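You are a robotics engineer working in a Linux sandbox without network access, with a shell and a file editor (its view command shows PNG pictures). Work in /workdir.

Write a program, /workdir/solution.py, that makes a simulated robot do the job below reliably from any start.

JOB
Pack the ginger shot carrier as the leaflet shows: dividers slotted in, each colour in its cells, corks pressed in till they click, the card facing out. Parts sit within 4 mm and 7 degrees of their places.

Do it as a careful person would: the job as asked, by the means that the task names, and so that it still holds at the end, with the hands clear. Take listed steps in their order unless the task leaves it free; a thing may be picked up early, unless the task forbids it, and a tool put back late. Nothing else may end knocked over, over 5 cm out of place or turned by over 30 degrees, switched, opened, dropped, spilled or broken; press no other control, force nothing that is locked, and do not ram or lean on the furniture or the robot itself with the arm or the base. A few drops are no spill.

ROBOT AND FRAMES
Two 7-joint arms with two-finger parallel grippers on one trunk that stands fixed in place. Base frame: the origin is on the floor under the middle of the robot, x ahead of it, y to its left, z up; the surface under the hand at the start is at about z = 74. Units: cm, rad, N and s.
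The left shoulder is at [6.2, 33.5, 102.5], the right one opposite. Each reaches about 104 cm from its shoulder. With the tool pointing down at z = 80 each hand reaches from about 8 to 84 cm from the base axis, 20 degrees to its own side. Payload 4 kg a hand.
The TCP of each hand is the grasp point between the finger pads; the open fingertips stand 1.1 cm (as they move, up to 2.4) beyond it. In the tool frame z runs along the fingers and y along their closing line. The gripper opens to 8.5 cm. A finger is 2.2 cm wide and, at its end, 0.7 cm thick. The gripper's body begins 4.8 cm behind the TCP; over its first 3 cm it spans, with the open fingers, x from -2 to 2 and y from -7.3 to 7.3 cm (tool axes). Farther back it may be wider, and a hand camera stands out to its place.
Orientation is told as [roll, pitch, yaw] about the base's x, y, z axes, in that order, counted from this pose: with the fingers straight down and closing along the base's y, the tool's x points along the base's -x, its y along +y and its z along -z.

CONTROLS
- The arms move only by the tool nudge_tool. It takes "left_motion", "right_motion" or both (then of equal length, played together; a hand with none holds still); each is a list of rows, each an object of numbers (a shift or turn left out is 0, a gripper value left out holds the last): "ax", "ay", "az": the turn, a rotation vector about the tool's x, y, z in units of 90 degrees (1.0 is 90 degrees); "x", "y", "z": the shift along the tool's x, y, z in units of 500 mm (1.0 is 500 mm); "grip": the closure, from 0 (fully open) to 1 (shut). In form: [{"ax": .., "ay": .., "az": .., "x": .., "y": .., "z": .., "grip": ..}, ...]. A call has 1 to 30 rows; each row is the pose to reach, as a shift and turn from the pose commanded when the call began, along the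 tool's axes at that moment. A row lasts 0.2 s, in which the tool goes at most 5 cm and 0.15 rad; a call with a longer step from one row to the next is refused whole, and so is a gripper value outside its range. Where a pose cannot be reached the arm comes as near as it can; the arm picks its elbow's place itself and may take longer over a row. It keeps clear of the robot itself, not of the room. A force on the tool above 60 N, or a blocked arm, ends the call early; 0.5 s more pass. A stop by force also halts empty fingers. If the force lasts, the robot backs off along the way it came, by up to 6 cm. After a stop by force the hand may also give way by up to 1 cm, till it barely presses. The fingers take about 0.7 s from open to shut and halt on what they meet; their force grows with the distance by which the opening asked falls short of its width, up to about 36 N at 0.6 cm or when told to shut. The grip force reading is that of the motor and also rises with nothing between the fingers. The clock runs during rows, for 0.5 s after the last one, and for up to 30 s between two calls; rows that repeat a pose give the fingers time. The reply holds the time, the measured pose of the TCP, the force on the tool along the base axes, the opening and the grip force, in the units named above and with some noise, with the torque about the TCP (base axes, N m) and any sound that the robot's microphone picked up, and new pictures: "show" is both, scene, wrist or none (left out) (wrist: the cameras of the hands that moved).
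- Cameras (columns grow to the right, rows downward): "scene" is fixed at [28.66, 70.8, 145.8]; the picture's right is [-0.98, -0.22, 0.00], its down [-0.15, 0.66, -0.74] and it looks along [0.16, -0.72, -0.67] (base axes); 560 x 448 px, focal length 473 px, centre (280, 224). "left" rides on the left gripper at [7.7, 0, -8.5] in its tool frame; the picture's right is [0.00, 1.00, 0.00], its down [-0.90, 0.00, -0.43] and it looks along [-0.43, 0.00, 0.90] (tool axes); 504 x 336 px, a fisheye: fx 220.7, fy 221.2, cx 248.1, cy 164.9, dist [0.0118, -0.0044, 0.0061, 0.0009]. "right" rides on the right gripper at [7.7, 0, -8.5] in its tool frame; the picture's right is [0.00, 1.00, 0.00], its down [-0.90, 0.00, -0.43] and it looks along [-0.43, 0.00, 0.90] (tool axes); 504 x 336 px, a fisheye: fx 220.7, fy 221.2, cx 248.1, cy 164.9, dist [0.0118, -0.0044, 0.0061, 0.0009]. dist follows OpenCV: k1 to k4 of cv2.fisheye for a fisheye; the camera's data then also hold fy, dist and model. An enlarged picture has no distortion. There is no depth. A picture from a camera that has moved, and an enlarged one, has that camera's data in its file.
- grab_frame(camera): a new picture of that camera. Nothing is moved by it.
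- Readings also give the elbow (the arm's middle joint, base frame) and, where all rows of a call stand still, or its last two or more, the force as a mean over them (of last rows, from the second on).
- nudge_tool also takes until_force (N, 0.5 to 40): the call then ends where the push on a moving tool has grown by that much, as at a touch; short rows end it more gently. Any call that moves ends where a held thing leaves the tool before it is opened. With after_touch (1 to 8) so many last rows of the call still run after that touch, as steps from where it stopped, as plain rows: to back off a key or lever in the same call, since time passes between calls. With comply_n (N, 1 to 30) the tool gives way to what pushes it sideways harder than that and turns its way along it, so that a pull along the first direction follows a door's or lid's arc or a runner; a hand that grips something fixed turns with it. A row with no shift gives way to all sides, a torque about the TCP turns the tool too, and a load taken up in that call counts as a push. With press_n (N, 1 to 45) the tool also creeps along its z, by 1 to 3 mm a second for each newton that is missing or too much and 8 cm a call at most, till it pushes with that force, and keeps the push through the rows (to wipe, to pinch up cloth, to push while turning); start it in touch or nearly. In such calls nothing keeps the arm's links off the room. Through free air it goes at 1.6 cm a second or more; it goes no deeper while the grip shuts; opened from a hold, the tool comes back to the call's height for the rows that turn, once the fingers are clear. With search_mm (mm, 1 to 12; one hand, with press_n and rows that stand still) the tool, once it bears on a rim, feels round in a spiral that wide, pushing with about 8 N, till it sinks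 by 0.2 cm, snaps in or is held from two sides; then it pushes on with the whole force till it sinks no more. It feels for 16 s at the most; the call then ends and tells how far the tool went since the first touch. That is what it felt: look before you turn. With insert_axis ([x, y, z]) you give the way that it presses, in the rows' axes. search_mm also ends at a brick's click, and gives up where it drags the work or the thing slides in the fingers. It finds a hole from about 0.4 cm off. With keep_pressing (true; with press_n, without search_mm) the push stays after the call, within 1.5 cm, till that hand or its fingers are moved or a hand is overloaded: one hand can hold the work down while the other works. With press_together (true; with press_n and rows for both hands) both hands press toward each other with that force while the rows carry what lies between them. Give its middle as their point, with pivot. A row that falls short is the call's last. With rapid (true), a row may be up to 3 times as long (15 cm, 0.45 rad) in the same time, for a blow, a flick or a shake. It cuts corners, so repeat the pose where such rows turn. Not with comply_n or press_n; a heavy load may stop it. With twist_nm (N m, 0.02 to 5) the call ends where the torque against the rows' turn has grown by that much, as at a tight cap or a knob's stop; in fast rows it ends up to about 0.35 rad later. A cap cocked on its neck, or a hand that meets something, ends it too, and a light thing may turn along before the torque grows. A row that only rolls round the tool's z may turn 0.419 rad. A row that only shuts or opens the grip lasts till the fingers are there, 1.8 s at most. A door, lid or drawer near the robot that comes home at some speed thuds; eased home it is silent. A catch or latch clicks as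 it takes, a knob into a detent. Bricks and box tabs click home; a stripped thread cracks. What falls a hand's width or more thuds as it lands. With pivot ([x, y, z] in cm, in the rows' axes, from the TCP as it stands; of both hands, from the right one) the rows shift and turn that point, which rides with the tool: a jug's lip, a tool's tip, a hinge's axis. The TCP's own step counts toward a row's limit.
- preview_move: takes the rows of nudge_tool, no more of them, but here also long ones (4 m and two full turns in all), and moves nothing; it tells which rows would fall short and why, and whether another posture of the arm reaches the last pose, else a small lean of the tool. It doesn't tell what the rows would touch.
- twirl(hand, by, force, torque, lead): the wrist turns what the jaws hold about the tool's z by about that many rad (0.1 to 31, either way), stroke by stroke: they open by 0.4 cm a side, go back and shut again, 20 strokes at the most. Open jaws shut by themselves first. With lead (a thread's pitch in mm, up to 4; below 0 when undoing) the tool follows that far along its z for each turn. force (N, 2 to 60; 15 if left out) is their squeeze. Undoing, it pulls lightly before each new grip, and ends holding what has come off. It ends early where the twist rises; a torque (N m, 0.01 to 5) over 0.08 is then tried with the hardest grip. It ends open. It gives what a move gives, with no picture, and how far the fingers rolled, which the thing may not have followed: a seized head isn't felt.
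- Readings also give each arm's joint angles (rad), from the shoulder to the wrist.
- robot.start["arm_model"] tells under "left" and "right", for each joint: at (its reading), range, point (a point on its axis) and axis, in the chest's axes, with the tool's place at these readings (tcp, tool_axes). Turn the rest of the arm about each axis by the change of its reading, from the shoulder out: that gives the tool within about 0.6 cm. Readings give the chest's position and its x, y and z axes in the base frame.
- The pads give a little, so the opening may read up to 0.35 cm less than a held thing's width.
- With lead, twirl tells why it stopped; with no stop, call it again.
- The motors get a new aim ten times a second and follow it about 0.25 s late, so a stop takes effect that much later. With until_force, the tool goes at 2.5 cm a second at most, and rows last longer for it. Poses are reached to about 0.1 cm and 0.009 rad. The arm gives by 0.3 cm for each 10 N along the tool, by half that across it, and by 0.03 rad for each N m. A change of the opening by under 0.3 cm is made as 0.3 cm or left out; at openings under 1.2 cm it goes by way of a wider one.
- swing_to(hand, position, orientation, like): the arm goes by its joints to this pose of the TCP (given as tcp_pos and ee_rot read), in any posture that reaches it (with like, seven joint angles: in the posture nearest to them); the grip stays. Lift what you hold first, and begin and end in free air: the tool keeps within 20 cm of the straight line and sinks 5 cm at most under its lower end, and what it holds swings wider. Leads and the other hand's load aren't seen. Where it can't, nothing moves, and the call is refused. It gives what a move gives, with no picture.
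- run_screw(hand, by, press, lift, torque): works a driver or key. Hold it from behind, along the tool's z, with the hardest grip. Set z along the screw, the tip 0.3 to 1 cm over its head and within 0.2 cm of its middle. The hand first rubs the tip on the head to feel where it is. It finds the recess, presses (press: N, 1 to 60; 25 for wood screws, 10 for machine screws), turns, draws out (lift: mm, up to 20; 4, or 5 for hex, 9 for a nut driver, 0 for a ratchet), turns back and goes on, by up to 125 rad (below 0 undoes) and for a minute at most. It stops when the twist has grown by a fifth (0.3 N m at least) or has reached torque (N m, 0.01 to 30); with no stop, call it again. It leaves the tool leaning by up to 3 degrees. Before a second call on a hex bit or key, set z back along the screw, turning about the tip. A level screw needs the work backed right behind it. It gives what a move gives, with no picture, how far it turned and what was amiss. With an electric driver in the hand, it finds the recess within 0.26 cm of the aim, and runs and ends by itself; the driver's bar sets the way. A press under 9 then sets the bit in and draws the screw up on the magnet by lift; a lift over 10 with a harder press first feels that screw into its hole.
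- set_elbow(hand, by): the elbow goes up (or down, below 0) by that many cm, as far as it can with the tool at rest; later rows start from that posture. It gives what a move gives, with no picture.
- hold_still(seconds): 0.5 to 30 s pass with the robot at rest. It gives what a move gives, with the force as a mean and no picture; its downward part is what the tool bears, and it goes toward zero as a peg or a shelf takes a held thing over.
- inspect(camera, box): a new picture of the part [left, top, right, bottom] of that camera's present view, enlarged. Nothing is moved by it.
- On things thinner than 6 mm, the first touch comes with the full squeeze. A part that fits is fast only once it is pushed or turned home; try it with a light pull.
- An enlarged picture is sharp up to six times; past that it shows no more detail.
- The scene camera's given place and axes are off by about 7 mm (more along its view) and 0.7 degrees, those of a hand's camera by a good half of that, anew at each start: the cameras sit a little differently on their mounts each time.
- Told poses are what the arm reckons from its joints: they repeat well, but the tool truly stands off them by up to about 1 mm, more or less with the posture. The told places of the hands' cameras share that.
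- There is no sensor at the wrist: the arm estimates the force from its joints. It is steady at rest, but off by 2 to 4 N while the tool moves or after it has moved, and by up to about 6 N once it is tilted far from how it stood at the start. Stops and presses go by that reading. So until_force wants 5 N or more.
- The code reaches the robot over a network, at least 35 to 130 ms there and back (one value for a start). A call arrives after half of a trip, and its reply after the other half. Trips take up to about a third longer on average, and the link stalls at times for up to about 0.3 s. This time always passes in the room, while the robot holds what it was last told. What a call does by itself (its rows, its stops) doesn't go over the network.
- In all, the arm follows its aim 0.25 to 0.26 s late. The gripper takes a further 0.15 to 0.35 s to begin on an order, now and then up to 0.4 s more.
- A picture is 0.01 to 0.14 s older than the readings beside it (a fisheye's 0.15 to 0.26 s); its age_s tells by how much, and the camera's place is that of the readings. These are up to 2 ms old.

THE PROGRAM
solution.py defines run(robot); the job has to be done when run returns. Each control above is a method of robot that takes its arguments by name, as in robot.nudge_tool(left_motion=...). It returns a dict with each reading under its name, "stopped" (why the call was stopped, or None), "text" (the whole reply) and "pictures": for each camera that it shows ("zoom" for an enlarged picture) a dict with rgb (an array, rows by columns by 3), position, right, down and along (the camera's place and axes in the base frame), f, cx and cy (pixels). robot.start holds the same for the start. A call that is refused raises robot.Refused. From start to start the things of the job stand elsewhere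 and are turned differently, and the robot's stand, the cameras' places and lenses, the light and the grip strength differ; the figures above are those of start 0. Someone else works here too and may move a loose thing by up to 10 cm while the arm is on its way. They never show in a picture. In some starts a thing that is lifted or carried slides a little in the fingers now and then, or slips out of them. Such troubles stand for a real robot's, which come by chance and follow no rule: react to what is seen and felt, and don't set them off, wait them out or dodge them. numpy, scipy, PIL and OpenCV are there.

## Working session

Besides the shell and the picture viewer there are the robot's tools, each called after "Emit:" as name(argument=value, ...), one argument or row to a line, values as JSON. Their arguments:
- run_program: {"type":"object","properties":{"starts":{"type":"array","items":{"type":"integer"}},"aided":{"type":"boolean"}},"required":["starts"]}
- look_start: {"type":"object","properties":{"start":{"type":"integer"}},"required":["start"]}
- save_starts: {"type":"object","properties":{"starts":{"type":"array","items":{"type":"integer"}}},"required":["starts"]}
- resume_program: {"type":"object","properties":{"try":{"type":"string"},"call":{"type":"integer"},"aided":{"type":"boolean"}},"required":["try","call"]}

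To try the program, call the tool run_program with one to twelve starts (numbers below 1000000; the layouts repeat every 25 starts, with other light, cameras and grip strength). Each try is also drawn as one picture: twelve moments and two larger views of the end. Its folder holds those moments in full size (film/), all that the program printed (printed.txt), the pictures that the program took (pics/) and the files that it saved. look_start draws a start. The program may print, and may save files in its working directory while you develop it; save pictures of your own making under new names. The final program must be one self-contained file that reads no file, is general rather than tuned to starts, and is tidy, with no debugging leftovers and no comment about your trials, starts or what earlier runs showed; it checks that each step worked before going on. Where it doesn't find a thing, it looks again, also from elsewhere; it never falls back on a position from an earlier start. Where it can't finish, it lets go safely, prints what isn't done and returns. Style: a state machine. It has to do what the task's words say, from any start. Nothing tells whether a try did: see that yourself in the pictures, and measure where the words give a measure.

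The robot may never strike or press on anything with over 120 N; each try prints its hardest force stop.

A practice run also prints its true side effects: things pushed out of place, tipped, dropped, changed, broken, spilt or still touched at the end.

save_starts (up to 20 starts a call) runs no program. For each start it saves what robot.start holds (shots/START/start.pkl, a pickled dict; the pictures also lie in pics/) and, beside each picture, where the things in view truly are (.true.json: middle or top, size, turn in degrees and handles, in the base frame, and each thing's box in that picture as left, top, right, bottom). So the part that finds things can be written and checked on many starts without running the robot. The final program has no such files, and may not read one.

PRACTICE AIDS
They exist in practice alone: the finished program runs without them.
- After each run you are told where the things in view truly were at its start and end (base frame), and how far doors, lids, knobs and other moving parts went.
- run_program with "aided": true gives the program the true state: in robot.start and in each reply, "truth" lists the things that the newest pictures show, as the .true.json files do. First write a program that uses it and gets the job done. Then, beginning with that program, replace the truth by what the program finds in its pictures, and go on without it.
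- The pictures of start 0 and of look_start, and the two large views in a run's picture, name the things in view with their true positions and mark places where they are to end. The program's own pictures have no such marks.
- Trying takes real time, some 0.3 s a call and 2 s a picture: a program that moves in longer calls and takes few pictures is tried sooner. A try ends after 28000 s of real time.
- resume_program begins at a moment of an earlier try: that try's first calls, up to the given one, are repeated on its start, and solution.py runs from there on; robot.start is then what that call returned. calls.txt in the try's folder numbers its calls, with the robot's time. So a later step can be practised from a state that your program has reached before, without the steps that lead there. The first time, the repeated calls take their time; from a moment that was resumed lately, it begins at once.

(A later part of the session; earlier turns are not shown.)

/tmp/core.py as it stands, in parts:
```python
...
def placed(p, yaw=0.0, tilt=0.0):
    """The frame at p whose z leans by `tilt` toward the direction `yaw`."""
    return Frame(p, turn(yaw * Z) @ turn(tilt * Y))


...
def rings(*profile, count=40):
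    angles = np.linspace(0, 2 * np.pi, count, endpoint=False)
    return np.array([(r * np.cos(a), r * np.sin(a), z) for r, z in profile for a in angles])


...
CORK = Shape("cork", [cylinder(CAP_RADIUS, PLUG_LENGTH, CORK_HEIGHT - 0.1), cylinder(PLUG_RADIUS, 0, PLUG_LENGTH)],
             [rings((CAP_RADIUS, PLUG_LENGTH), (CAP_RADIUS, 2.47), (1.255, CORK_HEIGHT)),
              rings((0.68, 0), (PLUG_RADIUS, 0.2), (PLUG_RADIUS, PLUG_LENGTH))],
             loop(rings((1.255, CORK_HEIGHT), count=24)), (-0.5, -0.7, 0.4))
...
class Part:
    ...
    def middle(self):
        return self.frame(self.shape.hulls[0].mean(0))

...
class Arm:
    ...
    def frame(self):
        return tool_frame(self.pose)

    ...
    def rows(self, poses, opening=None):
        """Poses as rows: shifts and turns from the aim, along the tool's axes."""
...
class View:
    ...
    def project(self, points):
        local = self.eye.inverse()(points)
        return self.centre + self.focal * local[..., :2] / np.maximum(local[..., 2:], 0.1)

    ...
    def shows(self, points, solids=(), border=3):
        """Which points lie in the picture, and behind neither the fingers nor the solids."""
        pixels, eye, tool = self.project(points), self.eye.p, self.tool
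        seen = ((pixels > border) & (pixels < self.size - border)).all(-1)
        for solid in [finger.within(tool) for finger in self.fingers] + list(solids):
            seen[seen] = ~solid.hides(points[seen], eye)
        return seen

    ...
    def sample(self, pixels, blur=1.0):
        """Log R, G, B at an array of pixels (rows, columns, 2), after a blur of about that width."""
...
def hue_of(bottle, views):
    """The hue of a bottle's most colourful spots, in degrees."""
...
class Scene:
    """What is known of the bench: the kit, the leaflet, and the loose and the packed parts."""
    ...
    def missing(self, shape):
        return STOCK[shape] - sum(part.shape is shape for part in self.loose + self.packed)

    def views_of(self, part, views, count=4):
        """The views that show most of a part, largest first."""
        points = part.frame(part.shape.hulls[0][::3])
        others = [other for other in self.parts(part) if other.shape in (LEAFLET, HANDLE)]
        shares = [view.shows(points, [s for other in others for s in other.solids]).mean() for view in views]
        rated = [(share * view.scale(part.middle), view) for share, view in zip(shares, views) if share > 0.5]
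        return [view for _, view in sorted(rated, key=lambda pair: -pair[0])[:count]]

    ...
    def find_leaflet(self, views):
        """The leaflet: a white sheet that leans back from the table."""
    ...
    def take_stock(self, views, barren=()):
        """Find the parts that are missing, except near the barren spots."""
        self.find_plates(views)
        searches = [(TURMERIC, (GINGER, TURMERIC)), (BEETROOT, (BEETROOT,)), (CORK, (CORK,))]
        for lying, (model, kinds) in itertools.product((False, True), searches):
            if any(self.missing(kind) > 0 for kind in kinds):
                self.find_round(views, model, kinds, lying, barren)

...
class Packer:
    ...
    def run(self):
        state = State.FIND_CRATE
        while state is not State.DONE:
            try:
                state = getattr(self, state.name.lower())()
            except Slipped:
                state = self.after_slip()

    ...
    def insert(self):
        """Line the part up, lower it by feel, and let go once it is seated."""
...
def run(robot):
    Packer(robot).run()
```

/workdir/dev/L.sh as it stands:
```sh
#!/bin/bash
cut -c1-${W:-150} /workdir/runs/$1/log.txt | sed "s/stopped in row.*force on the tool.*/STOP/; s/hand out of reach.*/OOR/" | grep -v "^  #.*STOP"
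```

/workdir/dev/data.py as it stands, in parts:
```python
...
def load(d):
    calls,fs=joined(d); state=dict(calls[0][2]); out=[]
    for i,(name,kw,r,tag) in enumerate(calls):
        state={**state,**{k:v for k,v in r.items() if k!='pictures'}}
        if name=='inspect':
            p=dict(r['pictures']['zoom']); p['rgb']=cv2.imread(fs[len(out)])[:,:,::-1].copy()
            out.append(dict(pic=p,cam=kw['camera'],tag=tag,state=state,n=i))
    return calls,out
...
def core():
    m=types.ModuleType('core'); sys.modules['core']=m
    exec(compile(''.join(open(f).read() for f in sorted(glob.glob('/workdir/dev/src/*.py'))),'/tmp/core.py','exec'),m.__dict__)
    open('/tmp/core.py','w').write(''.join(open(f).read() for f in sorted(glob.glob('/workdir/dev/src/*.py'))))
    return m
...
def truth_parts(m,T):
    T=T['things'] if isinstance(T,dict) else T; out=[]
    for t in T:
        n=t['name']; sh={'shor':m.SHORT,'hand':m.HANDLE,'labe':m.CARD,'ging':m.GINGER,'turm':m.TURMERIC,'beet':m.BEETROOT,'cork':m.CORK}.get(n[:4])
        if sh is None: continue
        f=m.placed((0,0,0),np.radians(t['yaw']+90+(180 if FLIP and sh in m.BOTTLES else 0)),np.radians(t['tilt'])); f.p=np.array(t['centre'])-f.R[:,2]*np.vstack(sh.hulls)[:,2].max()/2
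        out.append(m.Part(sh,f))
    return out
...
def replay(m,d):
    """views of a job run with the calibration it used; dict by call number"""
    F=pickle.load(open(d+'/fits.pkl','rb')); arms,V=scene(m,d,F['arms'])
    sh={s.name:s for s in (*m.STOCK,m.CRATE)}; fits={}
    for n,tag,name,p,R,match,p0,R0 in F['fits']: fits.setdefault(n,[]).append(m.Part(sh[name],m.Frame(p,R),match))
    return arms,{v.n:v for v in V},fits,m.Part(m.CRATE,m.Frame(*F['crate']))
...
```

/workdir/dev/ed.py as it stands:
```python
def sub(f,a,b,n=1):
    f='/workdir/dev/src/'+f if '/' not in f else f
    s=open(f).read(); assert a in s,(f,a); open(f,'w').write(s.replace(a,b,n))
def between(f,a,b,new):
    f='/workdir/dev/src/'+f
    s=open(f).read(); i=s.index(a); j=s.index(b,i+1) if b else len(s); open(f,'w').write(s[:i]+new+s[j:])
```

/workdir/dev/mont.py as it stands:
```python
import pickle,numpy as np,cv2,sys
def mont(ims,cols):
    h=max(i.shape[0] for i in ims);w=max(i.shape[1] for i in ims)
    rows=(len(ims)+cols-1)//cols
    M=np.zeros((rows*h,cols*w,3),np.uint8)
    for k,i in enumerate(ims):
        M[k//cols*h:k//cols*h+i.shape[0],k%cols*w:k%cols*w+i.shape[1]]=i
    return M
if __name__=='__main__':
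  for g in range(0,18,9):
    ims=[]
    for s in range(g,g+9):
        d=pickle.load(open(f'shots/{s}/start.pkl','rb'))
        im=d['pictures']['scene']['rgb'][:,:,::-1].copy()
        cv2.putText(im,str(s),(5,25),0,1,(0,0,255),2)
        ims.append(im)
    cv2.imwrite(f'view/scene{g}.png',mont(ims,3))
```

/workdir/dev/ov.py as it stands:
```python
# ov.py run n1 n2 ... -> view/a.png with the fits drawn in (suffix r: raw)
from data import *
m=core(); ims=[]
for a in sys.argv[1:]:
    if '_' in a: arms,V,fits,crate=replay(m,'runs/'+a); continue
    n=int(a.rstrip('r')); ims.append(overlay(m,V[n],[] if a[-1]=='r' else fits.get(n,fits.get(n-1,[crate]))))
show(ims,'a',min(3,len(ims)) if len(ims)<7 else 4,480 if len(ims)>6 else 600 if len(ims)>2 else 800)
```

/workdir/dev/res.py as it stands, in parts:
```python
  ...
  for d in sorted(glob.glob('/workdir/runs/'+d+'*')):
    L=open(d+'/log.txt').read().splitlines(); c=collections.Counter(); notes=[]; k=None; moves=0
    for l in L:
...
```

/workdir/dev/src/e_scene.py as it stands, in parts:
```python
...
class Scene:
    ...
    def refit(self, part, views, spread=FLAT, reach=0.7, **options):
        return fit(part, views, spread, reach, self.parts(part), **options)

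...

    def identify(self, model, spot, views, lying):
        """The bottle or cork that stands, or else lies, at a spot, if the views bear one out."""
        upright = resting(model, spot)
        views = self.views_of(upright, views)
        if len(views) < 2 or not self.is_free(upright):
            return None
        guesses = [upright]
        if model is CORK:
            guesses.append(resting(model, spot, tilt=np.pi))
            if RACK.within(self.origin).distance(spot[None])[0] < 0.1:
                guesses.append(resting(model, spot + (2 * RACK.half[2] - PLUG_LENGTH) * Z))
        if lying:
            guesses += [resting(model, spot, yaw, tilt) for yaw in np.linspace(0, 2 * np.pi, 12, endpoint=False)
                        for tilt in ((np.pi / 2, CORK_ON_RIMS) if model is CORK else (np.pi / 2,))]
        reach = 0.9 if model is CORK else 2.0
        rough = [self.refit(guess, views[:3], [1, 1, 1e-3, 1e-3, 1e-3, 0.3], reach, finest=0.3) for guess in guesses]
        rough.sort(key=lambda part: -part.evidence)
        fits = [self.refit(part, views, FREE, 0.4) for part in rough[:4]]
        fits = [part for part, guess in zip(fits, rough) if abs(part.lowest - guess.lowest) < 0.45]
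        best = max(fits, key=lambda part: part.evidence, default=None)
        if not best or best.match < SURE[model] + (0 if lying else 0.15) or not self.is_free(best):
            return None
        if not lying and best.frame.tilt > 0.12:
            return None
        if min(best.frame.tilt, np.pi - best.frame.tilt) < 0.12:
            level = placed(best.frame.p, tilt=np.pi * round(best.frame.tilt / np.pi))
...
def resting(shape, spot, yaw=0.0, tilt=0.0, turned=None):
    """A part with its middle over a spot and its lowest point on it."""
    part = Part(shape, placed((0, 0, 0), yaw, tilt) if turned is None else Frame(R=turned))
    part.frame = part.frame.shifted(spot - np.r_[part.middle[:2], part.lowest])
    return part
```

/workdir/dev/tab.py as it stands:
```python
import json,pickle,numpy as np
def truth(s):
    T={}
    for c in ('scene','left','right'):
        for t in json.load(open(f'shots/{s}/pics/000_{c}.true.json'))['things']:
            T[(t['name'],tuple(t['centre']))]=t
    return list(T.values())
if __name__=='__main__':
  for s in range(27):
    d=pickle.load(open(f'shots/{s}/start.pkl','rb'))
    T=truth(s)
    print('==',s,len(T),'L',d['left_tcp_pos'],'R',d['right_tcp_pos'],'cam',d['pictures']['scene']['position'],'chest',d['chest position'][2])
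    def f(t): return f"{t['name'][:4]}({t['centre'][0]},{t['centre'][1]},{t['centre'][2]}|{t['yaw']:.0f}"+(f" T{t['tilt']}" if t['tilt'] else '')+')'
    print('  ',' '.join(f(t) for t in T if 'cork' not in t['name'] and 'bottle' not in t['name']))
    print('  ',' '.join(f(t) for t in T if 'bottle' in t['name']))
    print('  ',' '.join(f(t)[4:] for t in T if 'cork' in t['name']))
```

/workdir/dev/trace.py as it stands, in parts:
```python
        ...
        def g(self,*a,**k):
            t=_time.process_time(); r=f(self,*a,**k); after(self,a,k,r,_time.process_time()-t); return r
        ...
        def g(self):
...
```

```bash
cd /workdir/dev && python3 res.py 021 | cut -c1-600; echo; W=200 ./L.sh 021_start23 | sed -n '/\[2\] /,$p' | head -40; echo; W=330 ./L.sh 021_start6 | grep "study"; W=200 ./L.sh 021_start6 | tail -12
```

```text
021_start1 t689 study2 set2 search0 The carrier is packed. :: 
021_start10 t678 study16 set1 search2 |The short divider slipped out of the fingers.|Not packed: turmeric bottle, beetroot bottle, beetroot bottle, cork, cork, cork, cork, cork, cork, card :: set_down>SEARCH[6]#265 study>SURVEY[6]#271 study>SURVEY[6]#302 study>SURVEY[6]#374 choose>SURVEY[6]#406
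021_start18 t787 study4 set4 search1 The carrier is packed. :: grasp>SEARCH[9]#312
021_start23 t325 study7 set0 search1 le divider, ginger bottle, ginger bottle, turmeric bottle, turmeric bottle, beetroot bottle, beetroot bottle, cork, cork, cork, cork, cork, cork, card :: study>SURVEY[2]#164 study>SURVEY[2]#195 study>SURVEY[2]#223 choose>SURVEY[2]#255
021_start5 t978 study11 set6 search3 The carrier is packed. :: carry>PUT_BACK[13]#412 put_back>SEARCH[13]#420 carry>PUT_BACK[13]#442 put_back>SEARCH[13]#450 grasp>SEARCH[13]#469
021_start6 t407 study5 set0 search0 Not packed: turmeric bottle, beetroot bottle, beetroot bottle, cork, cork, cork, cork, cork, cork, card :: choose>SURVEY[5]#242 choose>SURVEY[5]#274
021_start8 t502 study9 set1 search2 The short divider slipped out of the fingers.|Not packed: turmeric bottle, beetroot bottle, beetroot bottle, cork, cork, cork, cork, cork, cork, card :: set_down>SEARCH[6]#264 study>SURVEY[6]#272 study>SURVEY[6]#304 study>SURVEY[6]#329 choose>SURVEY[6]#361
021_start9 t758 study7 set2 search3 The carrier is packed. :: grasp>SEARCH[8]#269 set_down>SEARCH[8]#298 set_down>SEARCH[8]#327

== choose->GRASP #150 t202 cpu0.0 [2] left hand[62.02 31.91 81.06] T0.0 m0.62 grasp[62.02 30.41 87.53  0.    0.    1.57] o2.1 packs=True goal[47.97  5.9  75.44] T0.00 yaw1.57
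   fit#152 hand[62.11 31.97 81.07] T0.0 m0.70 |err[ 0.11 -0.03 -0.13] T0 d[0.08 0.06 0.  ] rot[-0.01  0.02  0.23]
   fit#154 hand[62.12 31.96 81.07] T0.0 m0.69 |err[ 0.12 -0.04 -0.13] T0 d[ 0.01 -0.02 -0.  ] rot[0.   0.01 0.26]
   grip#156 0.00 -> 0.48 f30.8
== grasp->CARRY #156 t211 cpu0.1 
  #158 t213.2 ['stopped in row 1 (left hand): the held thing left the tool; the commanded pose is now the measured one']
   move#158 to[ 62.11  30.45 105.8    0.     0.     1.57] at[62.12 30.45 98.14 -0.   -0.    1.56] q[ 0.06  0.65  0.04  1.14 -0.02  1.35  1.55] stopped in row 1 (left hand): the held thing left the too
== search->STUDY #164 t220 cpu0.1 
== study->SURVEY #164 t220 cpu0.2 ca(62,6|0.58) tu(30,12|0.66) tu(38,-34|0.61) gi(37,29|0.52) gi(31,-31|0.69) be(37,3|0.57) be(51,-33|0.64) co(54,-22|0.92) co(38,-9|0.84) co(34,-24|0.82) co(48,-16|0.9
== survey->STUDY #195 t245 cpu1.0 
== study->SURVEY #195 t245 cpu0.3 ca(62,6|0.60) tu(30,12|0.68) tu(38,-34|0.63) gi(37,29|0.54) gi(31,-31|0.69) be(37,3|0.62) be(51,-33|0.63) co(54,-22|0.91) co(38,-9|0.86) co(34,-24|0.84) co(48,-16|0.9
== survey->STUDY #223 t268 cpu1.1 
== study->SURVEY #223 t268 cpu0.3 ca(62,6|0.67) tu(30,12|0.68) tu(38,-34|0.63) gi(37,29|0.60) gi(31,-31|0.69) be(37,3|0.72) be(51,-33|0.63) co(54,-22|0.90) co(38,-9|0.77) co(34,-24|0.78) co(48,-16|0.8
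== survey->STUDY #254 t296 cpu0.9 
== study->CHOOSE #254 t296 cpu0.2 ca(62,6|0.68) tu(30,12|0.64) tu(38,-34|0.67) gi(37,29|0.43) gi(31,-31|0.69) be(37,3|0.56) be(51,-33|0.63) co(54,-22|0.93) co(38,-9|0.89) co(34,-24|0.86) co(48,-16|0.8
== choose->SURVEY #255 t299 cpu0.0 
== survey->STUDY #286 t323 cpu1.0 
== study->CHOOSE #286 t323 cpu0.2 ca(62,6|0.62) tu(30,12|0.70) tu(38,-34|0.62) gi(37,29|0.53) gi(31,-31|0.69) be(37,3|0.64) be(51,-33|0.62) co(54,-22|0.92) co(38,-9|0.87) co(34,-24|0.82) co(48,-16|0.9
== choose->FINISH #287 t325 cpu0.0 
== finish->DONE #287 t325 cpu0.0 

== study->STUDY #77 t97 cpu15.6 [ 40.09 -46.27  75.84]
== study->STUDY #85 t117 cpu4.7 [ 69.54 -30.36  75.41]
== study->CHOOSE #85 t117 cpu0.0 sh(48,20|0.62) sh(48,34|0.71) ha(57,27|0.70) ca(57,1|0.66) gi(30,7|0.64) tu(42,-25|0.61) gi(53,20|0.82) be(37,39|0.60) be(27,-1|0.68) co(50,-32|0.95) co(37,-19|0.89) co(34,-25|0.94) co(32,-14|0.86) tu(40,-45|0.63 T90) co(37,-45|0.84 T180) co(70,-30|0.85 T60)
== study->CHOOSE #273 t374 cpu0.0 ca(57,1|0.66) be(37,39|0.60) be(27,-1|0.68) co(50,-32|0.95) co(37,-19|0.90) co(34,-25|0.96) co(32,-14|0.88) tu(40,-45|0.76 T90) co(37,-45|0.79 T180) co(70,-30|0.78 T60)
== study->CHOOSE #305 t403 cpu0.0 ca(57,1|0.67) be(37,39|0.59) be(27,-1|0.67) co(50,-32|0.94) co(37,-19|0.94) co(34,-25|0.94) co(32,-14|0.93) tu(40,-45|0.74 T90) co(37,-45|0.81 T180) co(69,-30|0.78 T60)
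   grip#238 3.40 -> 3.43 f0.0
== insert->CHECK #239 t340 cpu0.2 
   fit#240 turm[45.49  1.05 80.15] T0.2 m0.83 |err[-0.01 -0.05 -0.05] T0 d[-0.01 -0.02  0.07] rot[ 0.3  -0.3   0.19]
== check->CHOOSE #240 t340 cpu0.0 
== choose->SURVEY #242 t349 cpu4.4 
== survey->STUDY #273 t374 cpu0.8 
== study->CHOOSE #273 t374 cpu0.0 ca(57,1|0.66) be(37,39|0.60) be(27,-1|0.68) co(50,-32|0.95) co(37,-19|0.90) co(34,-25|0.96) co(32,-14|0.88) tu(40,-45|0.76 T90) co(37,-45|0.79 T180) co(70,-30|0.78 T6
== choose->SURVEY #274 t378 cpu4.1 
== survey->STUDY #305 t403 cpu0.8 
== study->CHOOSE #305 t403 cpu0.0 ca(57,1|0.67) be(37,39|0.59) be(27,-1|0.67) co(50,-32|0.94) co(37,-19|0.94) co(34,-25|0.94) co(32,-14|0.93) tu(40,-45|0.74 T90) co(37,-45|0.81 T180) co(69,-30|0.78 T6
== choose->FINISH #306 t407 cpu4.2 
== finish->DONE #306 t407 cpu0.0 
```

```bash
cd /workdir/dev && for r in 8 10; do W=260 ./L.sh 021_start$r | sed -n '/\[6\] /,$p' | grep -v "study->STUDY" | head -42; echo; done
```

```text
== choose->GRASP #250 t344 cpu0.3 [6] right turm[ 66.65 -27.49  75.77] T88.8 m0.36 grasp[ 66.08 -27.51  76.76   0.     0.77  -3.11] o5.4 packs=False goal[28.02 14.96 75.06] T0.00 yaw-3.11
   fit#252 turm[ 66.66 -27.45  75.77] T88.8 m0.49 |err[-1.74 -0.15 -0.13] T90 d[ 0.01  0.03 -0.  ] rot[ 0.    0.   -1.21]
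   fit#254 turm[ 66.54 -27.43  75.77] T88.8 m0.41 |err[-1.86 -0.13 -0.13] T90 d[-0.12  0.01 -0.  ] rot[-0.    0.   -0.47]
   grip#256 0.00 -> 3.77 f36.5
== grasp->CARRY #256 t354 cpu0.1 
== carry->SET_DOWN #258 t362 cpu0.1 
   fit#259 turm[28.11 14.95 81.65] T0.4 m0.39 |err[-0.09 -0.05  1.95] T178 d[0.08 0.   0.06] rot[ 0.03  1.19 -0.  ]
   move#261 e[ 0.11  0.05  2.03 -0.7  -0.07  0.7 ] F[-0.8 -1.9  2. ] M[ 0.26 -0.34 -0.27] o3.71 STOP
   grip#262 4.70 -> 4.76 f0.1
   fit#264 turm[27.71 15.04 79.69] T1.2 m0.30 |err[-0.69  0.04  0.09] T180 d[-0.31  0.06 -0.  ] rot[-0.    0.   -1.84]
== set_down->SEARCH #264 t367 cpu0.1 
== search->STUDY #272 t382 cpu0.1 
== study->SURVEY #272 t382 cpu5.5 ca(58,1|0.60) be(33,-14|0.55) be(26,-24|0.61) co(47,-26|0.87) co(53,-29|0.88) co(38,-38|0.80) co(25,-10|0.79) co(52,-40|0.79) co(61,-44|0.70 T61)
== survey->STUDY #304 t411 cpu0.9 
== study->SURVEY #304 t411 cpu5.7 ca(58,1|0.59) be(33,-14|0.54) be(26,-24|0.61) co(47,-26|0.88) co(53,-29|0.89) co(38,-38|0.90) co(25,-10|0.80) co(52,-40|0.84) co(62,-44|0.79 T61)
== survey->STUDY #329 t437 cpu0.8 
== study->SURVEY #329 t437 cpu2.5 ca(58,1|0.61) be(33,-14|0.54) be(26,-24|0.61) co(47,-26|0.87) co(53,-29|0.90) co(38,-38|0.81) co(25,-10|0.80) co(52,-40|0.85) co(62,-44|0.79 T61)
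== survey->STUDY #360 t465 cpu0.9 
== study->CHOOSE #360 t465 cpu4.2 ca(58,1|0.52) be(33,-14|0.48) be(26,-24|0.61) co(47,-26|0.90) co(53,-29|0.89) co(38,-38|0.84) co(25,-10|0.68) co(52,-40|0.86) co(62,-44|0.73 T61)
== choose->SURVEY #361 t472 cpu0.0 
== survey->STUDY #392 t494 cpu0.9 
== study->CHOOSE #392 t494 cpu5.6 ca(58,1|0.61) be(33,-14|0.58) be(26,-24|0.59) co(47,-26|0.85) co(53,-29|0.85) co(38,-38|0.80) co(25,-10|0.83) co(52,-40|0.75) co(62,-44|0.76 T61)
== choose->FINISH #393 t502 cpu0.0 
== finish->DONE #393 t502 cpu0.0 

== choose->GRASP #251 t385 cpu0.3 [6] right turm[ 76.49 -32.86  75.76] T90.9 m0.36 grasp[ 75.91 -32.89  76.74   0.     0.79  -3.09] o5.4 packs=False goal[ 37.97 -10.92  74.93] T0.00 yaw-3.61
   fit#253 turm[ 76.78 -32.83  75.76] T90.9 m0.39 |err[-1.72 -0.03 -0.14] T90 d[ 0.29  0.02 -0.  ] rot[ 0.    0.   -0.76]
   fit#255 turm[ 76.77 -32.79  75.76] T90.9 m0.40 |err[-1.73  0.01 -0.14] T90 d[-0.01  0.02 -0.  ] rot[-0.    0.   -2.24]
   grip#257 0.00 -> 3.72 f41.3
== grasp->CARRY #257 t395 cpu0.1 
== carry->SET_DOWN #259 t401 cpu0.0 
   fit#260 turm[ 38.03 -10.72  81.72] T0.9 m0.50 |err[0.03 0.08 1.82] T177 d[0.   0.05 0.19] rot[0.67 1.19 0.  ]
   move#262 e[ 0.13  0.22  2.02 -0.3  -0.23  0.4 ] F[ 0.8 -0.5  0.3] M[-0.07 -0.24 -0.09] o3.72 STOP
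   grip#263 4.70 -> 4.77 f0.1
   fit#265 turm[ 37.56 -10.44  79.57] T1.6 m0.29 |err[-0.54  0.36 -0.03] T180 d[-0.43  0.45 -0.  ] rot[ 0.   -0.   -1.71]
== set_down->SEARCH #265 t406 cpu0.1 
== search->STUDY #271 t412 cpu0.2 
== study->SURVEY #271 t412 cpu7.9 ca(67,1|0.61) be(45,-25|0.55) co(61,-20|0.83) co(54,-29|0.92) co(52,-37|0.93) co(57,-38|0.89) co(37,-24|0.87) be(63,47|0.59 T90) co(47,-46|0.76 T180)
== survey->STUDY #302 t444 cpu0.9 
== study->SURVEY #302 t444 cpu5.0 ca(67,1|0.64) be(45,-25|0.53) co(61,-20|0.83) co(54,-29|0.90) co(52,-37|0.82) co(57,-38|0.79) co(37,-24|0.86) be(63,47|0.61 T90) co(47,-46|0.79 T180)
== survey->STUDY #331 t473 cpu0.9 
== study->SURVEY #374 t607 cpu5.4 ca(67,1|0.73) be(45,-25|0.57) co(61,-20|0.87) co(54,-29|0.91) co(52,-37|0.91) co(57,-38|0.92) co(37,-24|0.86) be(63,47|0.54 T90) co(47,-46|0.88 T180)
== survey->STUDY #405 t641 cpu0.9 
== study->CHOOSE #405 t641 cpu4.0 ca(67,1|0.52) be(45,-25|0.47) co(61,-20|0.87) co(54,-29|0.86) co(52,-37|0.91) co(57,-38|0.91) co(37,-24|0.82) be(63,47|0.56 T90) co(47,-46|0.79 T180)
== choose->SURVEY #406 t648 cpu0.0 
== survey->STUDY #437 t670 cpu0.8 
== study->CHOOSE #437 t670 cpu5.6 ca(67,1|0.66) be(45,-25|0.53) co(61,-20|0.86) co(54,-29|0.74) co(52,-37|0.91) co(57,-38|0.89) co(37,-24|0.84) be(63,47|0.64 T90) co(47,-46|0.90 T180)
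== choose->FINISH #438 t678 cpu0.0 
== finish->DONE #438 t678 cpu0.0 
```

```bash
cd /workdir && python3 - <<'E'
import glob,pickle,os,numpy as np
for d in sorted(glob.glob('runs/*')):
    if not os.path.exists(d+'/calls.pkl'): continue
    C=pickle.load(open(d+'/calls.pkl','rb')); k=0; g=None; out=[]
    for i,c in enumerate(C):
        name,kw,r=c[:3]
        if name!='nudge_tool' or 'text' not in r: continue
        h='left' if 'left_motion' in kw else 'right'; rows=kw[h+'_motion']
        if rows[-1].get('grip',0)>.97 and r[h+'_opening']>.1 and (g is None): k+=1; g=(r['clock'],np.array(r[h+'_tcp_pos']),r[h+'_opening'])
        elif 'held thing left' in r['text'] and g: out.append(f"lift{k} w{g[2]} dt{r['clock']-g[0]:.1f} d{(np.array(r[h+'_tcp_pos'])-g[1]).round(1)}"); g=None
        elif rows[-1].get('grip',1)<.97: g=None
    if k: print(d[5:],k,out)
E
```

```text
016_start12 3 []
016_start17 2 []
017_start12 16 []
017_start16 21 ['lift2 w0.47 dt1.4 d[-0.  -0.   7.4]', 'lift17 w2.79 dt3.2 d[ 0.3  0.7 10.3]']
017_start20 2 []
017_start24 17 ['lift2 w0.48 dt1.6 d[-0.1 -0.1  7.9]']
018_start12 16 []
018_start20 9 ['lift7 w2.4 dt1.8 d[ 0.1 -0.1 12.5]']
019_start16 18 []
019_start22 18 []
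019_start4 28 []
020_start4 7 []
021_start1 18 []
021_start10 8 ['lift2 w0.48 dt1.4 d[-0.   0.   7.9]']
021_start18 20 []
021_start23 3 ['lift3 w0.48 dt2.4 d[ 0.   0.  10.6]']
021_start5 24 []
021_start6 6 []
021_start8 8 ['lift1 w0.48 dt1.8 d[-0.   0.  10.3]']
021_start9 18 []
```

```bash
cd /workdir && python3 dev/ov.py 021_start23 160r 162r 164r 021_start8 252 254 021_start10 253
```

```text
(no output)
```

View /workdir/view/a.png

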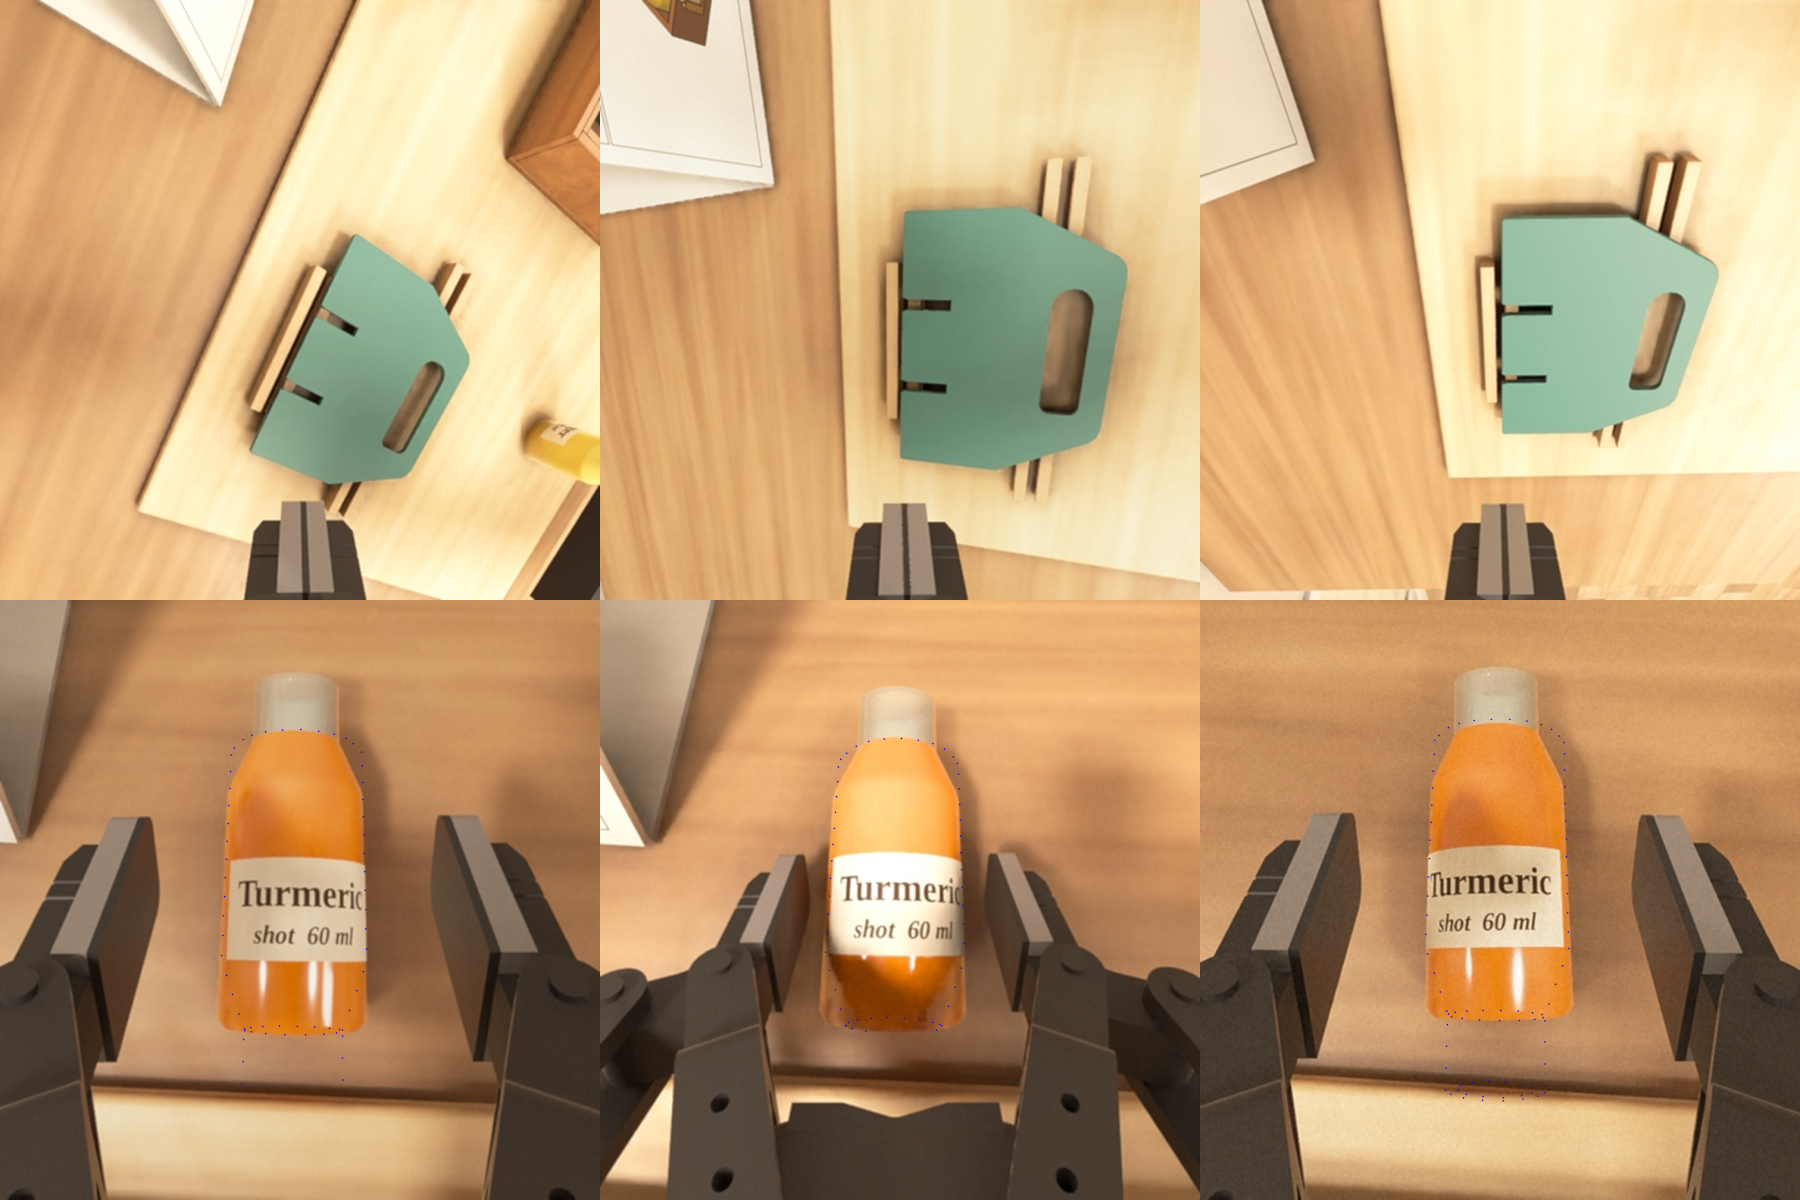

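```bash
cd /workdir && cat > dev/stock.py <<'E'
"""stock.py run... : replay the first survey + study views offline, print what is found against the truth"""
import sys; sys.path.insert(0,'/workdir/dev')
import os; os.chdir('/workdir')
from data import *
import tab,time
m=core()
def setup(d):
    arms,V,fits,crate=replay(m,d); n=int(d.split('start')[1]); T=truth_parts(m,tab.truth(n%25))
    C=[t for t in T if t.shape is m.CARD][0].frame.p-[14.5,0,0]
    groups=[]
    for v in V.values():
        if v.tag not in('survey','study'):
            if groups: break
            continue
        if not groups or v.tag!=groups[-1][-1].tag or (v.tag=='study' and len(groups[-1])==3): groups.append([])
        groups[-1].append(v)
    first=[l for l in open(d+'/log.txt') if l.startswith('== find_crate')][0]
    p=np.array(first.split('[')[1].split(']')[0].split(),float)
    S=m.Scene(m.Part(m.CRATE,m.placed(p))); S.find_leaflet(groups[0])
    for t in T: t.frame.p+=p-C
    return S,groups,T
def rep(parts,T,all=False):
    out=[]
    for p in parts:
        t=min(T,key=lambda t:np.linalg.norm(t.middle-p.middle)); e=np.linalg.norm(t.middle-p.middle); a=np.degrees(np.arccos(np.clip(t.frame.R[:,2]@p.frame.R[:,2],-1,1)))
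        bad=t.shape is not p.shape or e>.35 or a>8
        if bad or all or not p.studied or t.frame.tilt>.05: out.append(f"{'BAD:' if bad else ''}{p.shape.name[:2]}{'' if p.studied else '?'}({p.middle[0]:.0f},{p.middle[1]:.0f})T{np.degrees(p.frame.tilt):.0f} m{p.match:.2f} e{e:.1f} a{a:.0f};")
    return ' '.join(out)
if __name__=='__main__':
  for d in sys.argv[1:]:
   for d in sorted(glob.glob('runs/'+d)):
    S,G,T=setup(d); t=time.process_time(); S.take_stock(G[0]); dt=time.process_time()-t
    print(d[5:],f'{dt:.0f}s miss{sum(S.missing(s) for s in m.STOCK)}',rep(S.loose,T))
    for g in G[1:]:
        if g[0].tag!='study': break
        old=S.loose=[p for p in S.loose if p.studied][:]; k=len(old); S.take_stock(g); print('      close:',rep(S.loose[k:],T,True),flush=True)
        for p in S.loose: p.studied=True
E
(python3 dev/stock.py 021_start{1,5,6,8} 019_start{4,16} 018_start12 > /tmp/a.txt 2>&1 & python3 dev/stock.py 021_start{9,10,18,23} 019_start22 018_start20 > /tmp/b.txt 2>&1; wait); cat /tmp/a.txt /tmp/b.txt
```

```text
021_start1 6s miss0 BAD:tu?(53,-51)T89 m0.41 e2.2 a168;
      close: tu?(53,-49)T91 m0.57 e0.1 a1;
021_start5 13s miss0 BAD:tu?(38,-47)T88 m0.40 e4.1 a178; be?(46,-37)T0 m0.47 e0.1 a0; co?(62,-50)T180 m0.91 e0.2 a0; co?(70,-24)T90 m0.77 e0.1 a1;
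      close: BAD:tu?(38,-49)T90 m0.59 e2.4 a180;
      close: be(46,-37)T0 m0.61 e0.0 a0;
      close: co?(62,-50)T180 m0.85 e0.1 a0;
      close: co?(70,-24)T90 m0.85 e0.1 a0;
021_start6 11s miss1 BAD:tu?(40,-46)T87 m0.37 e1.7 a4; BAD:co?(70,-30)T59 m0.76 e1.1 a78;
      close: tu?(40,-45)T90 m0.63 e0.1 a0; co?(37,-45)T180 m0.84 e0.1 a0;
      close: BAD:co?(70,-30)T60 m0.85 e1.1 a77;
021_start8 9s miss0 BAD:tu?(66,-27)T85 m0.44 e1.6 a5; BAD:co?(62,-44)T59 m0.75 e0.4 a27;
      close: tu?(67,-27)T89 m0.54 e0.1 a1;
      close: BAD:co?(61,-44)T61 m0.71 e0.4 a28;
019_start4 9s miss0 tu?(48,-19)T0 m0.47 e0.2 a0; gi?(37,18)T0 m0.47 e0.1 a0; BAD:gi?(71,40)T90 m0.37 e1.0 a0; be?(40,-28)T0 m0.44 e0.2 a0;
      close: tu(48,-19)T0 m0.54 e0.1 a0; be(40,-28)T0 m0.45 e0.1 a0;
      close: 
      close: gi(37,18)T0 m0.60 e0.1 a0;
      close: gi?(72,40)T91 m0.63 e0.1 a1;
019_start16 6s miss0 co?(68,-35)T180 m0.90 e0.1 a0;
      close: co?(68,-35)T180 m0.88 e0.1 a0;
018_start12 4s miss0 
021_start9 6s miss0 be?(66,-45)T88 m0.59 e0.3 a2;
      close: BAD:be?(66,-43)T91 m0.36 e1.7 a1;
021_start10 12s miss0 BAD:tu?(75,-33)T92 m0.46 e1.8 a2; BAD:be?(63,45)T88 m0.43 e1.8 a2; co?(47,-46)T180 m0.90 e0.2 a0;
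      close: BAD:tu?(76,-33)T92 m0.38 e1.2 a178;
      close: 
      close: be?(63,47)T90 m0.57 e0.1 a0;
      close: co?(47,-46)T180 m0.76 e0.2 a0;
021_start18 6s miss0 BAD:be?(65,-45)T90 m0.59 e2.5 a179;
      close: BAD:be?(65,-45)T90 m0.55 e2.5 a180;
021_start23 7s miss0 BAD:co(66,-27)T0 m0.73 e0.2 a13; BAD:co?(73,-34)T60 m0.78 e1.3 a105;
      close: BAD:co?(73,-34)T60 m0.82 e1.2 a105;
019_start22 8s miss0 BAD:co?(74,-22)T63 m0.72 e1.4 a122;
      close: BAD:co?(74,-22)T61 m0.83 e1.3 a120;
018_start20 6s miss0 BAD:be?(66,-33)T92 m0.36 e4.1 a178;
      close: BAD:be?(67,-33)T88 m0.57 e2.5 a178;
```

```bash
cd /workdir/dev && python3 - <<'E'
from ed import *
sub('/workdir/dev/stock.py',"""        t=min(T,key=lambda t:np.linalg.norm(t.middle-p.middle)); e=np.linalg.norm(t.middle-p.middle); a=np.degrees(np.arccos(np.clip(t.frame.R[:,2]@p.frame.R[:,2],-1,1)))
""","""        cen=lambda p:p.frame(np.vstack(p.shape.hulls)[:,2].max()/2*m.Z)
        t=min(T,key=lambda t:np.linalg.norm(cen(t)-cen(p))); e=np.linalg.norm(cen(t)-cen(p)); a=np.degrees(abs(t.frame.tilt-p.frame.tilt))
""")
sub('e_scene.py',"""        reach = 0.9 if model is CORK else 2.0
        rough = [self.refit(guess, views[:3], [1, 1, 1e-3, 1e-3, 1e-3, 0.3], reach, finest=0.3) for guess in guesses]
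        rough.sort(key=lambda part: -part.evidence)
""","""        rough = self.rough_fits(guesses, views, 0.9 if model is CORK else 2.0)
        if lying and model is not CORK:
            # The label splits a bottle's blob, so search along its axis, either way round.
            lead = next(part for part in rough if part.frame.tilt > 1)
            foot, axis, yaw = np.r_[lead.middle[:2], spot[2]], lead.frame.R[:, 2], lead.frame.yaw
            guesses = [resting(model, foot + shift * axis, yaw + flip, np.pi / 2)
                       for shift in (-3, -1.5, 0, 1.5, 3) for flip in (0, np.pi)]
            rough = sorted(rough + self.rough_fits(guesses, views, 1.0), key=lambda part: -part.evidence)
""")
sub('e_scene.py',"""    def identify(self,""","""    def rough_fits(self, guesses, views, reach):
        \"\"\"The guesses after sliding and turning on their level, the likeliest first.\"\"\"
        fits = [self.refit(guess, views[:3], [1, 1, 1e-3, 1e-3, 1e-3, 0.3], reach, finest=0.3) for guess in guesses]
        return sorted(fits, key=lambda part: -part.evidence)

    def identify(self,""")
E
cd ..; (python3 dev/stock.py 021_start{1,5,6,8} 019_start{4,16} 018_start12 > /tmp/a.txt 2>&1 & python3 dev/stock.py 021_start{9,10,18,23} 019_start22 018_start20 > /tmp/b.txt 2>&1; wait); cat /tmp/a.txt /tmp/b.txt
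```

```text
021_start1 6s miss0 tu?(53,-49)T90 m0.79 e0.1 a0;
      close: tu?(53,-49)T91 m0.57 e0.1 a1;
021_start5 12s miss0 tu?(38,-49)T89 m0.70 e0.1 a1; be?(46,-37)T0 m0.47 e0.1 a0; co?(62,-50)T180 m0.91 e0.2 a0; co?(70,-24)T90 m0.77 e0.1 a0;
      close: tu?(38,-49)T90 m0.59 e0.1 a0;
      close: be(46,-37)T0 m0.61 e0.0 a0;
      close: co?(62,-50)T180 m0.85 e0.1 a0;
      close: co?(70,-24)T90 m0.85 e0.1 a0;
021_start6 11s miss1 tu?(40,-45)T88 m0.75 e0.1 a2; co?(70,-30)T59 m0.76 e0.2 a1;
      close: tu?(40,-45)T90 m0.63 e0.1 a0; co?(37,-45)T180 m0.84 e0.1 a0;
      close: co?(70,-30)T60 m0.85 e0.1 a0;
021_start8 10s miss0 tu?(67,-27)T91 m0.64 e0.1 a1; co?(62,-44)T59 m0.75 e0.2 a2;
      close: tu?(67,-27)T89 m0.54 e0.1 a1;
      close: co?(61,-44)T61 m0.71 e0.2 a0;
019_start4 10s miss0 tu?(48,-19)T0 m0.47 e0.2 a0; gi?(37,18)T0 m0.47 e0.1 a0; gi?(72,40)T90 m0.68 e0.1 a0; be?(40,-28)T0 m0.44 e0.2 a0;
      close: tu(48,-19)T0 m0.54 e0.1 a0; be(40,-28)T0 m0.45 e0.1 a0;
      close: 
      close: gi(37,18)T0 m0.60 e0.1 a0;
      close: gi?(72,40)T91 m0.63 e0.1 a1;
019_start16 6s miss0 co?(68,-35)T180 m0.90 e0.1 a0;
      close: co?(68,-35)T180 m0.88 e0.1 a0;
018_start12 4s miss0 
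021_start9 6s miss0 be?(66,-45)T88 m0.59 e0.2 a2;
      close: be?(66,-45)T89 m0.55 e0.1 a1;
numpy/_core/fromnumeric.py:3860: RuntimeWarning: Mean of empty slice.
  return _methods._mean(a, axis=axis, dtype=dtype,
numpy/_core/_methods.py:144: RuntimeWarning: invalid value encountered in scalar divide
  ret = ret.dtype.type(ret / rcount)
021_start10 13s miss0 tu?(77,-33)T92 m0.66 e0.1 a2; be?(63,47)T89 m0.65 e0.2 a1; co?(47,-46)T180 m0.90 e0.2 a0;
      close: tu?(77,-33)T90 m0.65 e0.1 a0; BAD:be?(66,-37)T89 m0.47 e7.5 a89;
      close: 
      close: 
      close: co?(47,-46)T180 m0.76 e0.2 a0;
021_start18 7s miss0 be?(65,-45)T90 m0.59 e0.1 a0;
      close: be?(65,-45)T90 m0.56 e0.1 a0;
021_start23 7s miss0 BAD:co(66,-27)T0 m0.73 e0.1 a13; co?(73,-34)T60 m0.78 e0.1 a0;
      close: co?(73,-34)T60 m0.82 e0.0 a0;
019_start22 7s miss0 co?(74,-22)T63 m0.72 e0.1 a2;
      close: co?(74,-22)T61 m0.83 e0.1 a0;
018_start20 6s miss0 be?(67,-33)T89 m0.51 e0.2 a1;
      close: be?(67,-33)T88 m0.57 e0.1 a2;
```

```bash
cd /workdir && cat > /tmp/hue.py <<'E'
import sys; sys.path.insert(0,'/workdir/dev')
from stock import *
for d in sys.argv[1:]:
  for d in sorted(glob.glob('runs/'+d)):
    S,G,T=setup(d); S.take_stock(G[0]); out=[]
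    for p in sorted(S.loose,key=lambda p:p.shape.name):
        if p.shape in m.BOTTLES:
            views=S.views_of(p,G[0])
            pts=p.frame(m.rings((0.6, 5.0), (0.6, 6.0), (0.6, 7.0), count=6))
            s=np.vstack([v.sample(v.project(pts)[None],1.5)[0][v.shows(pts)] for v in views]); c=np.sort(np.ptp(s,axis=1))[len(s)//2:]
            out.append(f"{p.shape.name[0]} h{m.hue_of(p,views):3.0f} c{np.median(c):.1f} m{p.match:.2f}")
    print(d[5:].ljust(12),' | '.join(out),flush=True)
E
(python3 /tmp/hue.py 021_start{1,5,6,8} 019_start{4,16} 018_start12 > /tmp/a.txt 2>&1 & python3 /tmp/hue.py 021_start{9,10,18,23} 019_start22 018_start20 017_start24 016_start17 > /tmp/b.txt 2>&1; wait); cat /tmp/a.txt /tmp/b.txt
```

```text
021_start1   b h  3 c0.9 m0.60 | b h  7 c0.7 m0.56 | g h 46 c0.9 m0.58 | g h 45 c0.9 m0.79 | t h 31 c1.5 m0.54 | t h 34 c1.1 m0.79
021_start5   b h  1 c0.9 m0.63 | b h -1 c0.9 m0.47 | g h 48 c1.0 m0.55 | g h 51 c0.7 m0.63 | t h 36 c1.1 m0.69 | t h 32 c1.1 m0.70
021_start6   b h  4 c0.8 m0.59 | b h  2 c0.8 m0.68 | g h 46 c1.1 m0.64 | g h 50 c0.8 m0.81 | t h 32 c1.1 m0.61 | t h 32 c1.2 m0.75
021_start8   b h  2 c0.9 m0.55 | b h  2 c0.8 m0.61 | g h 43 c1.2 m0.64 | g h 46 c0.9 m0.70 | t h 29 c1.7 m0.62 | t h 28 c1.4 m0.64
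019_start4   b h -1 c0.9 m0.57 | b h  6 c0.9 m0.44 | g h 48 c0.9 m0.47 | g h 53 c0.6 m0.68 | t h 29 c1.3 m0.56 | t h 29 c1.3 m0.47
019_start16  b h -0 c0.9 m0.54 | b h  5 c0.9 m0.61 | g h 48 c0.8 m0.65 | g h 46 c0.9 m0.84 | t h 30 c1.3 m0.60 | t h 30 c1.3 m0.63
018_start12  b h  0 c0.8 m0.54 | b h  0 c1.0 m0.50 | g h 51 c0.9 m0.61 | g h 49 c0.7 m0.68 | t h 31 c1.3 m0.61 | t h 35 c1.1 m0.56
021_start9   b h  5 c1.0 m0.56 | b h -4 c0.9 m0.59 | g h 44 c1.2 m0.71 | g h 43 c1.1 m0.61 | t h 29 c1.8 m0.61 | t h 32 c1.2 m0.62
021_start10  b h  2 c1.0 m0.55 | b h -3 c0.8 m0.65 | g h 49 c0.9 m0.67 | g h 49 c0.8 m0.54 | t h 31 c1.1 m0.55 | t h 31 c1.0 m0.66
021_start18  b h -2 c0.9 m0.65 | b h -4 c1.0 m0.59 | g h 49 c0.9 m0.66 | g h 51 c0.9 m0.59 | t h 31 c1.9 m0.56 | t h 31 c1.3 m0.62
021_start23  b h  4 c1.0 m0.57 | b h -1 c0.9 m0.64 | g h 47 c1.0 m0.52 | g h 48 c0.9 m0.69 | t h 30 c1.7 m0.66 | t h 30 c1.0 m0.61
019_start22  b h  4 c0.9 m0.56 | b h -0 c0.7 m0.58 | g h 49 c0.9 m0.62 | g h 50 c0.7 m0.71 | t h 31 c1.2 m0.61 | t h 31 c1.1 m0.55
018_start20  b h -0 c0.7 m0.68 | b h -0 c0.8 m0.51 | g h 45 c1.1 m0.64 | g h 47 c1.1 m0.70 | t h 28 c1.5 m0.67 | t h 31 c1.3 m0.52
017_start24  b h  3 c0.9 m0.48 | b h  3 c0.9 m0.47 | g h 45 c1.1 m0.65 | g h 45 c1.1 m0.46 | t h 29 c1.5 m0.64 | t h 29 c1.3 m0.47
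016_start17  b h  4 c0.8 m0.60 | b h  3 c0.9 m0.47 | g h 51 c0.8 m0.44 | t h 32 c1.1 m0.52 | t h 32 c1.2 m0.54
```

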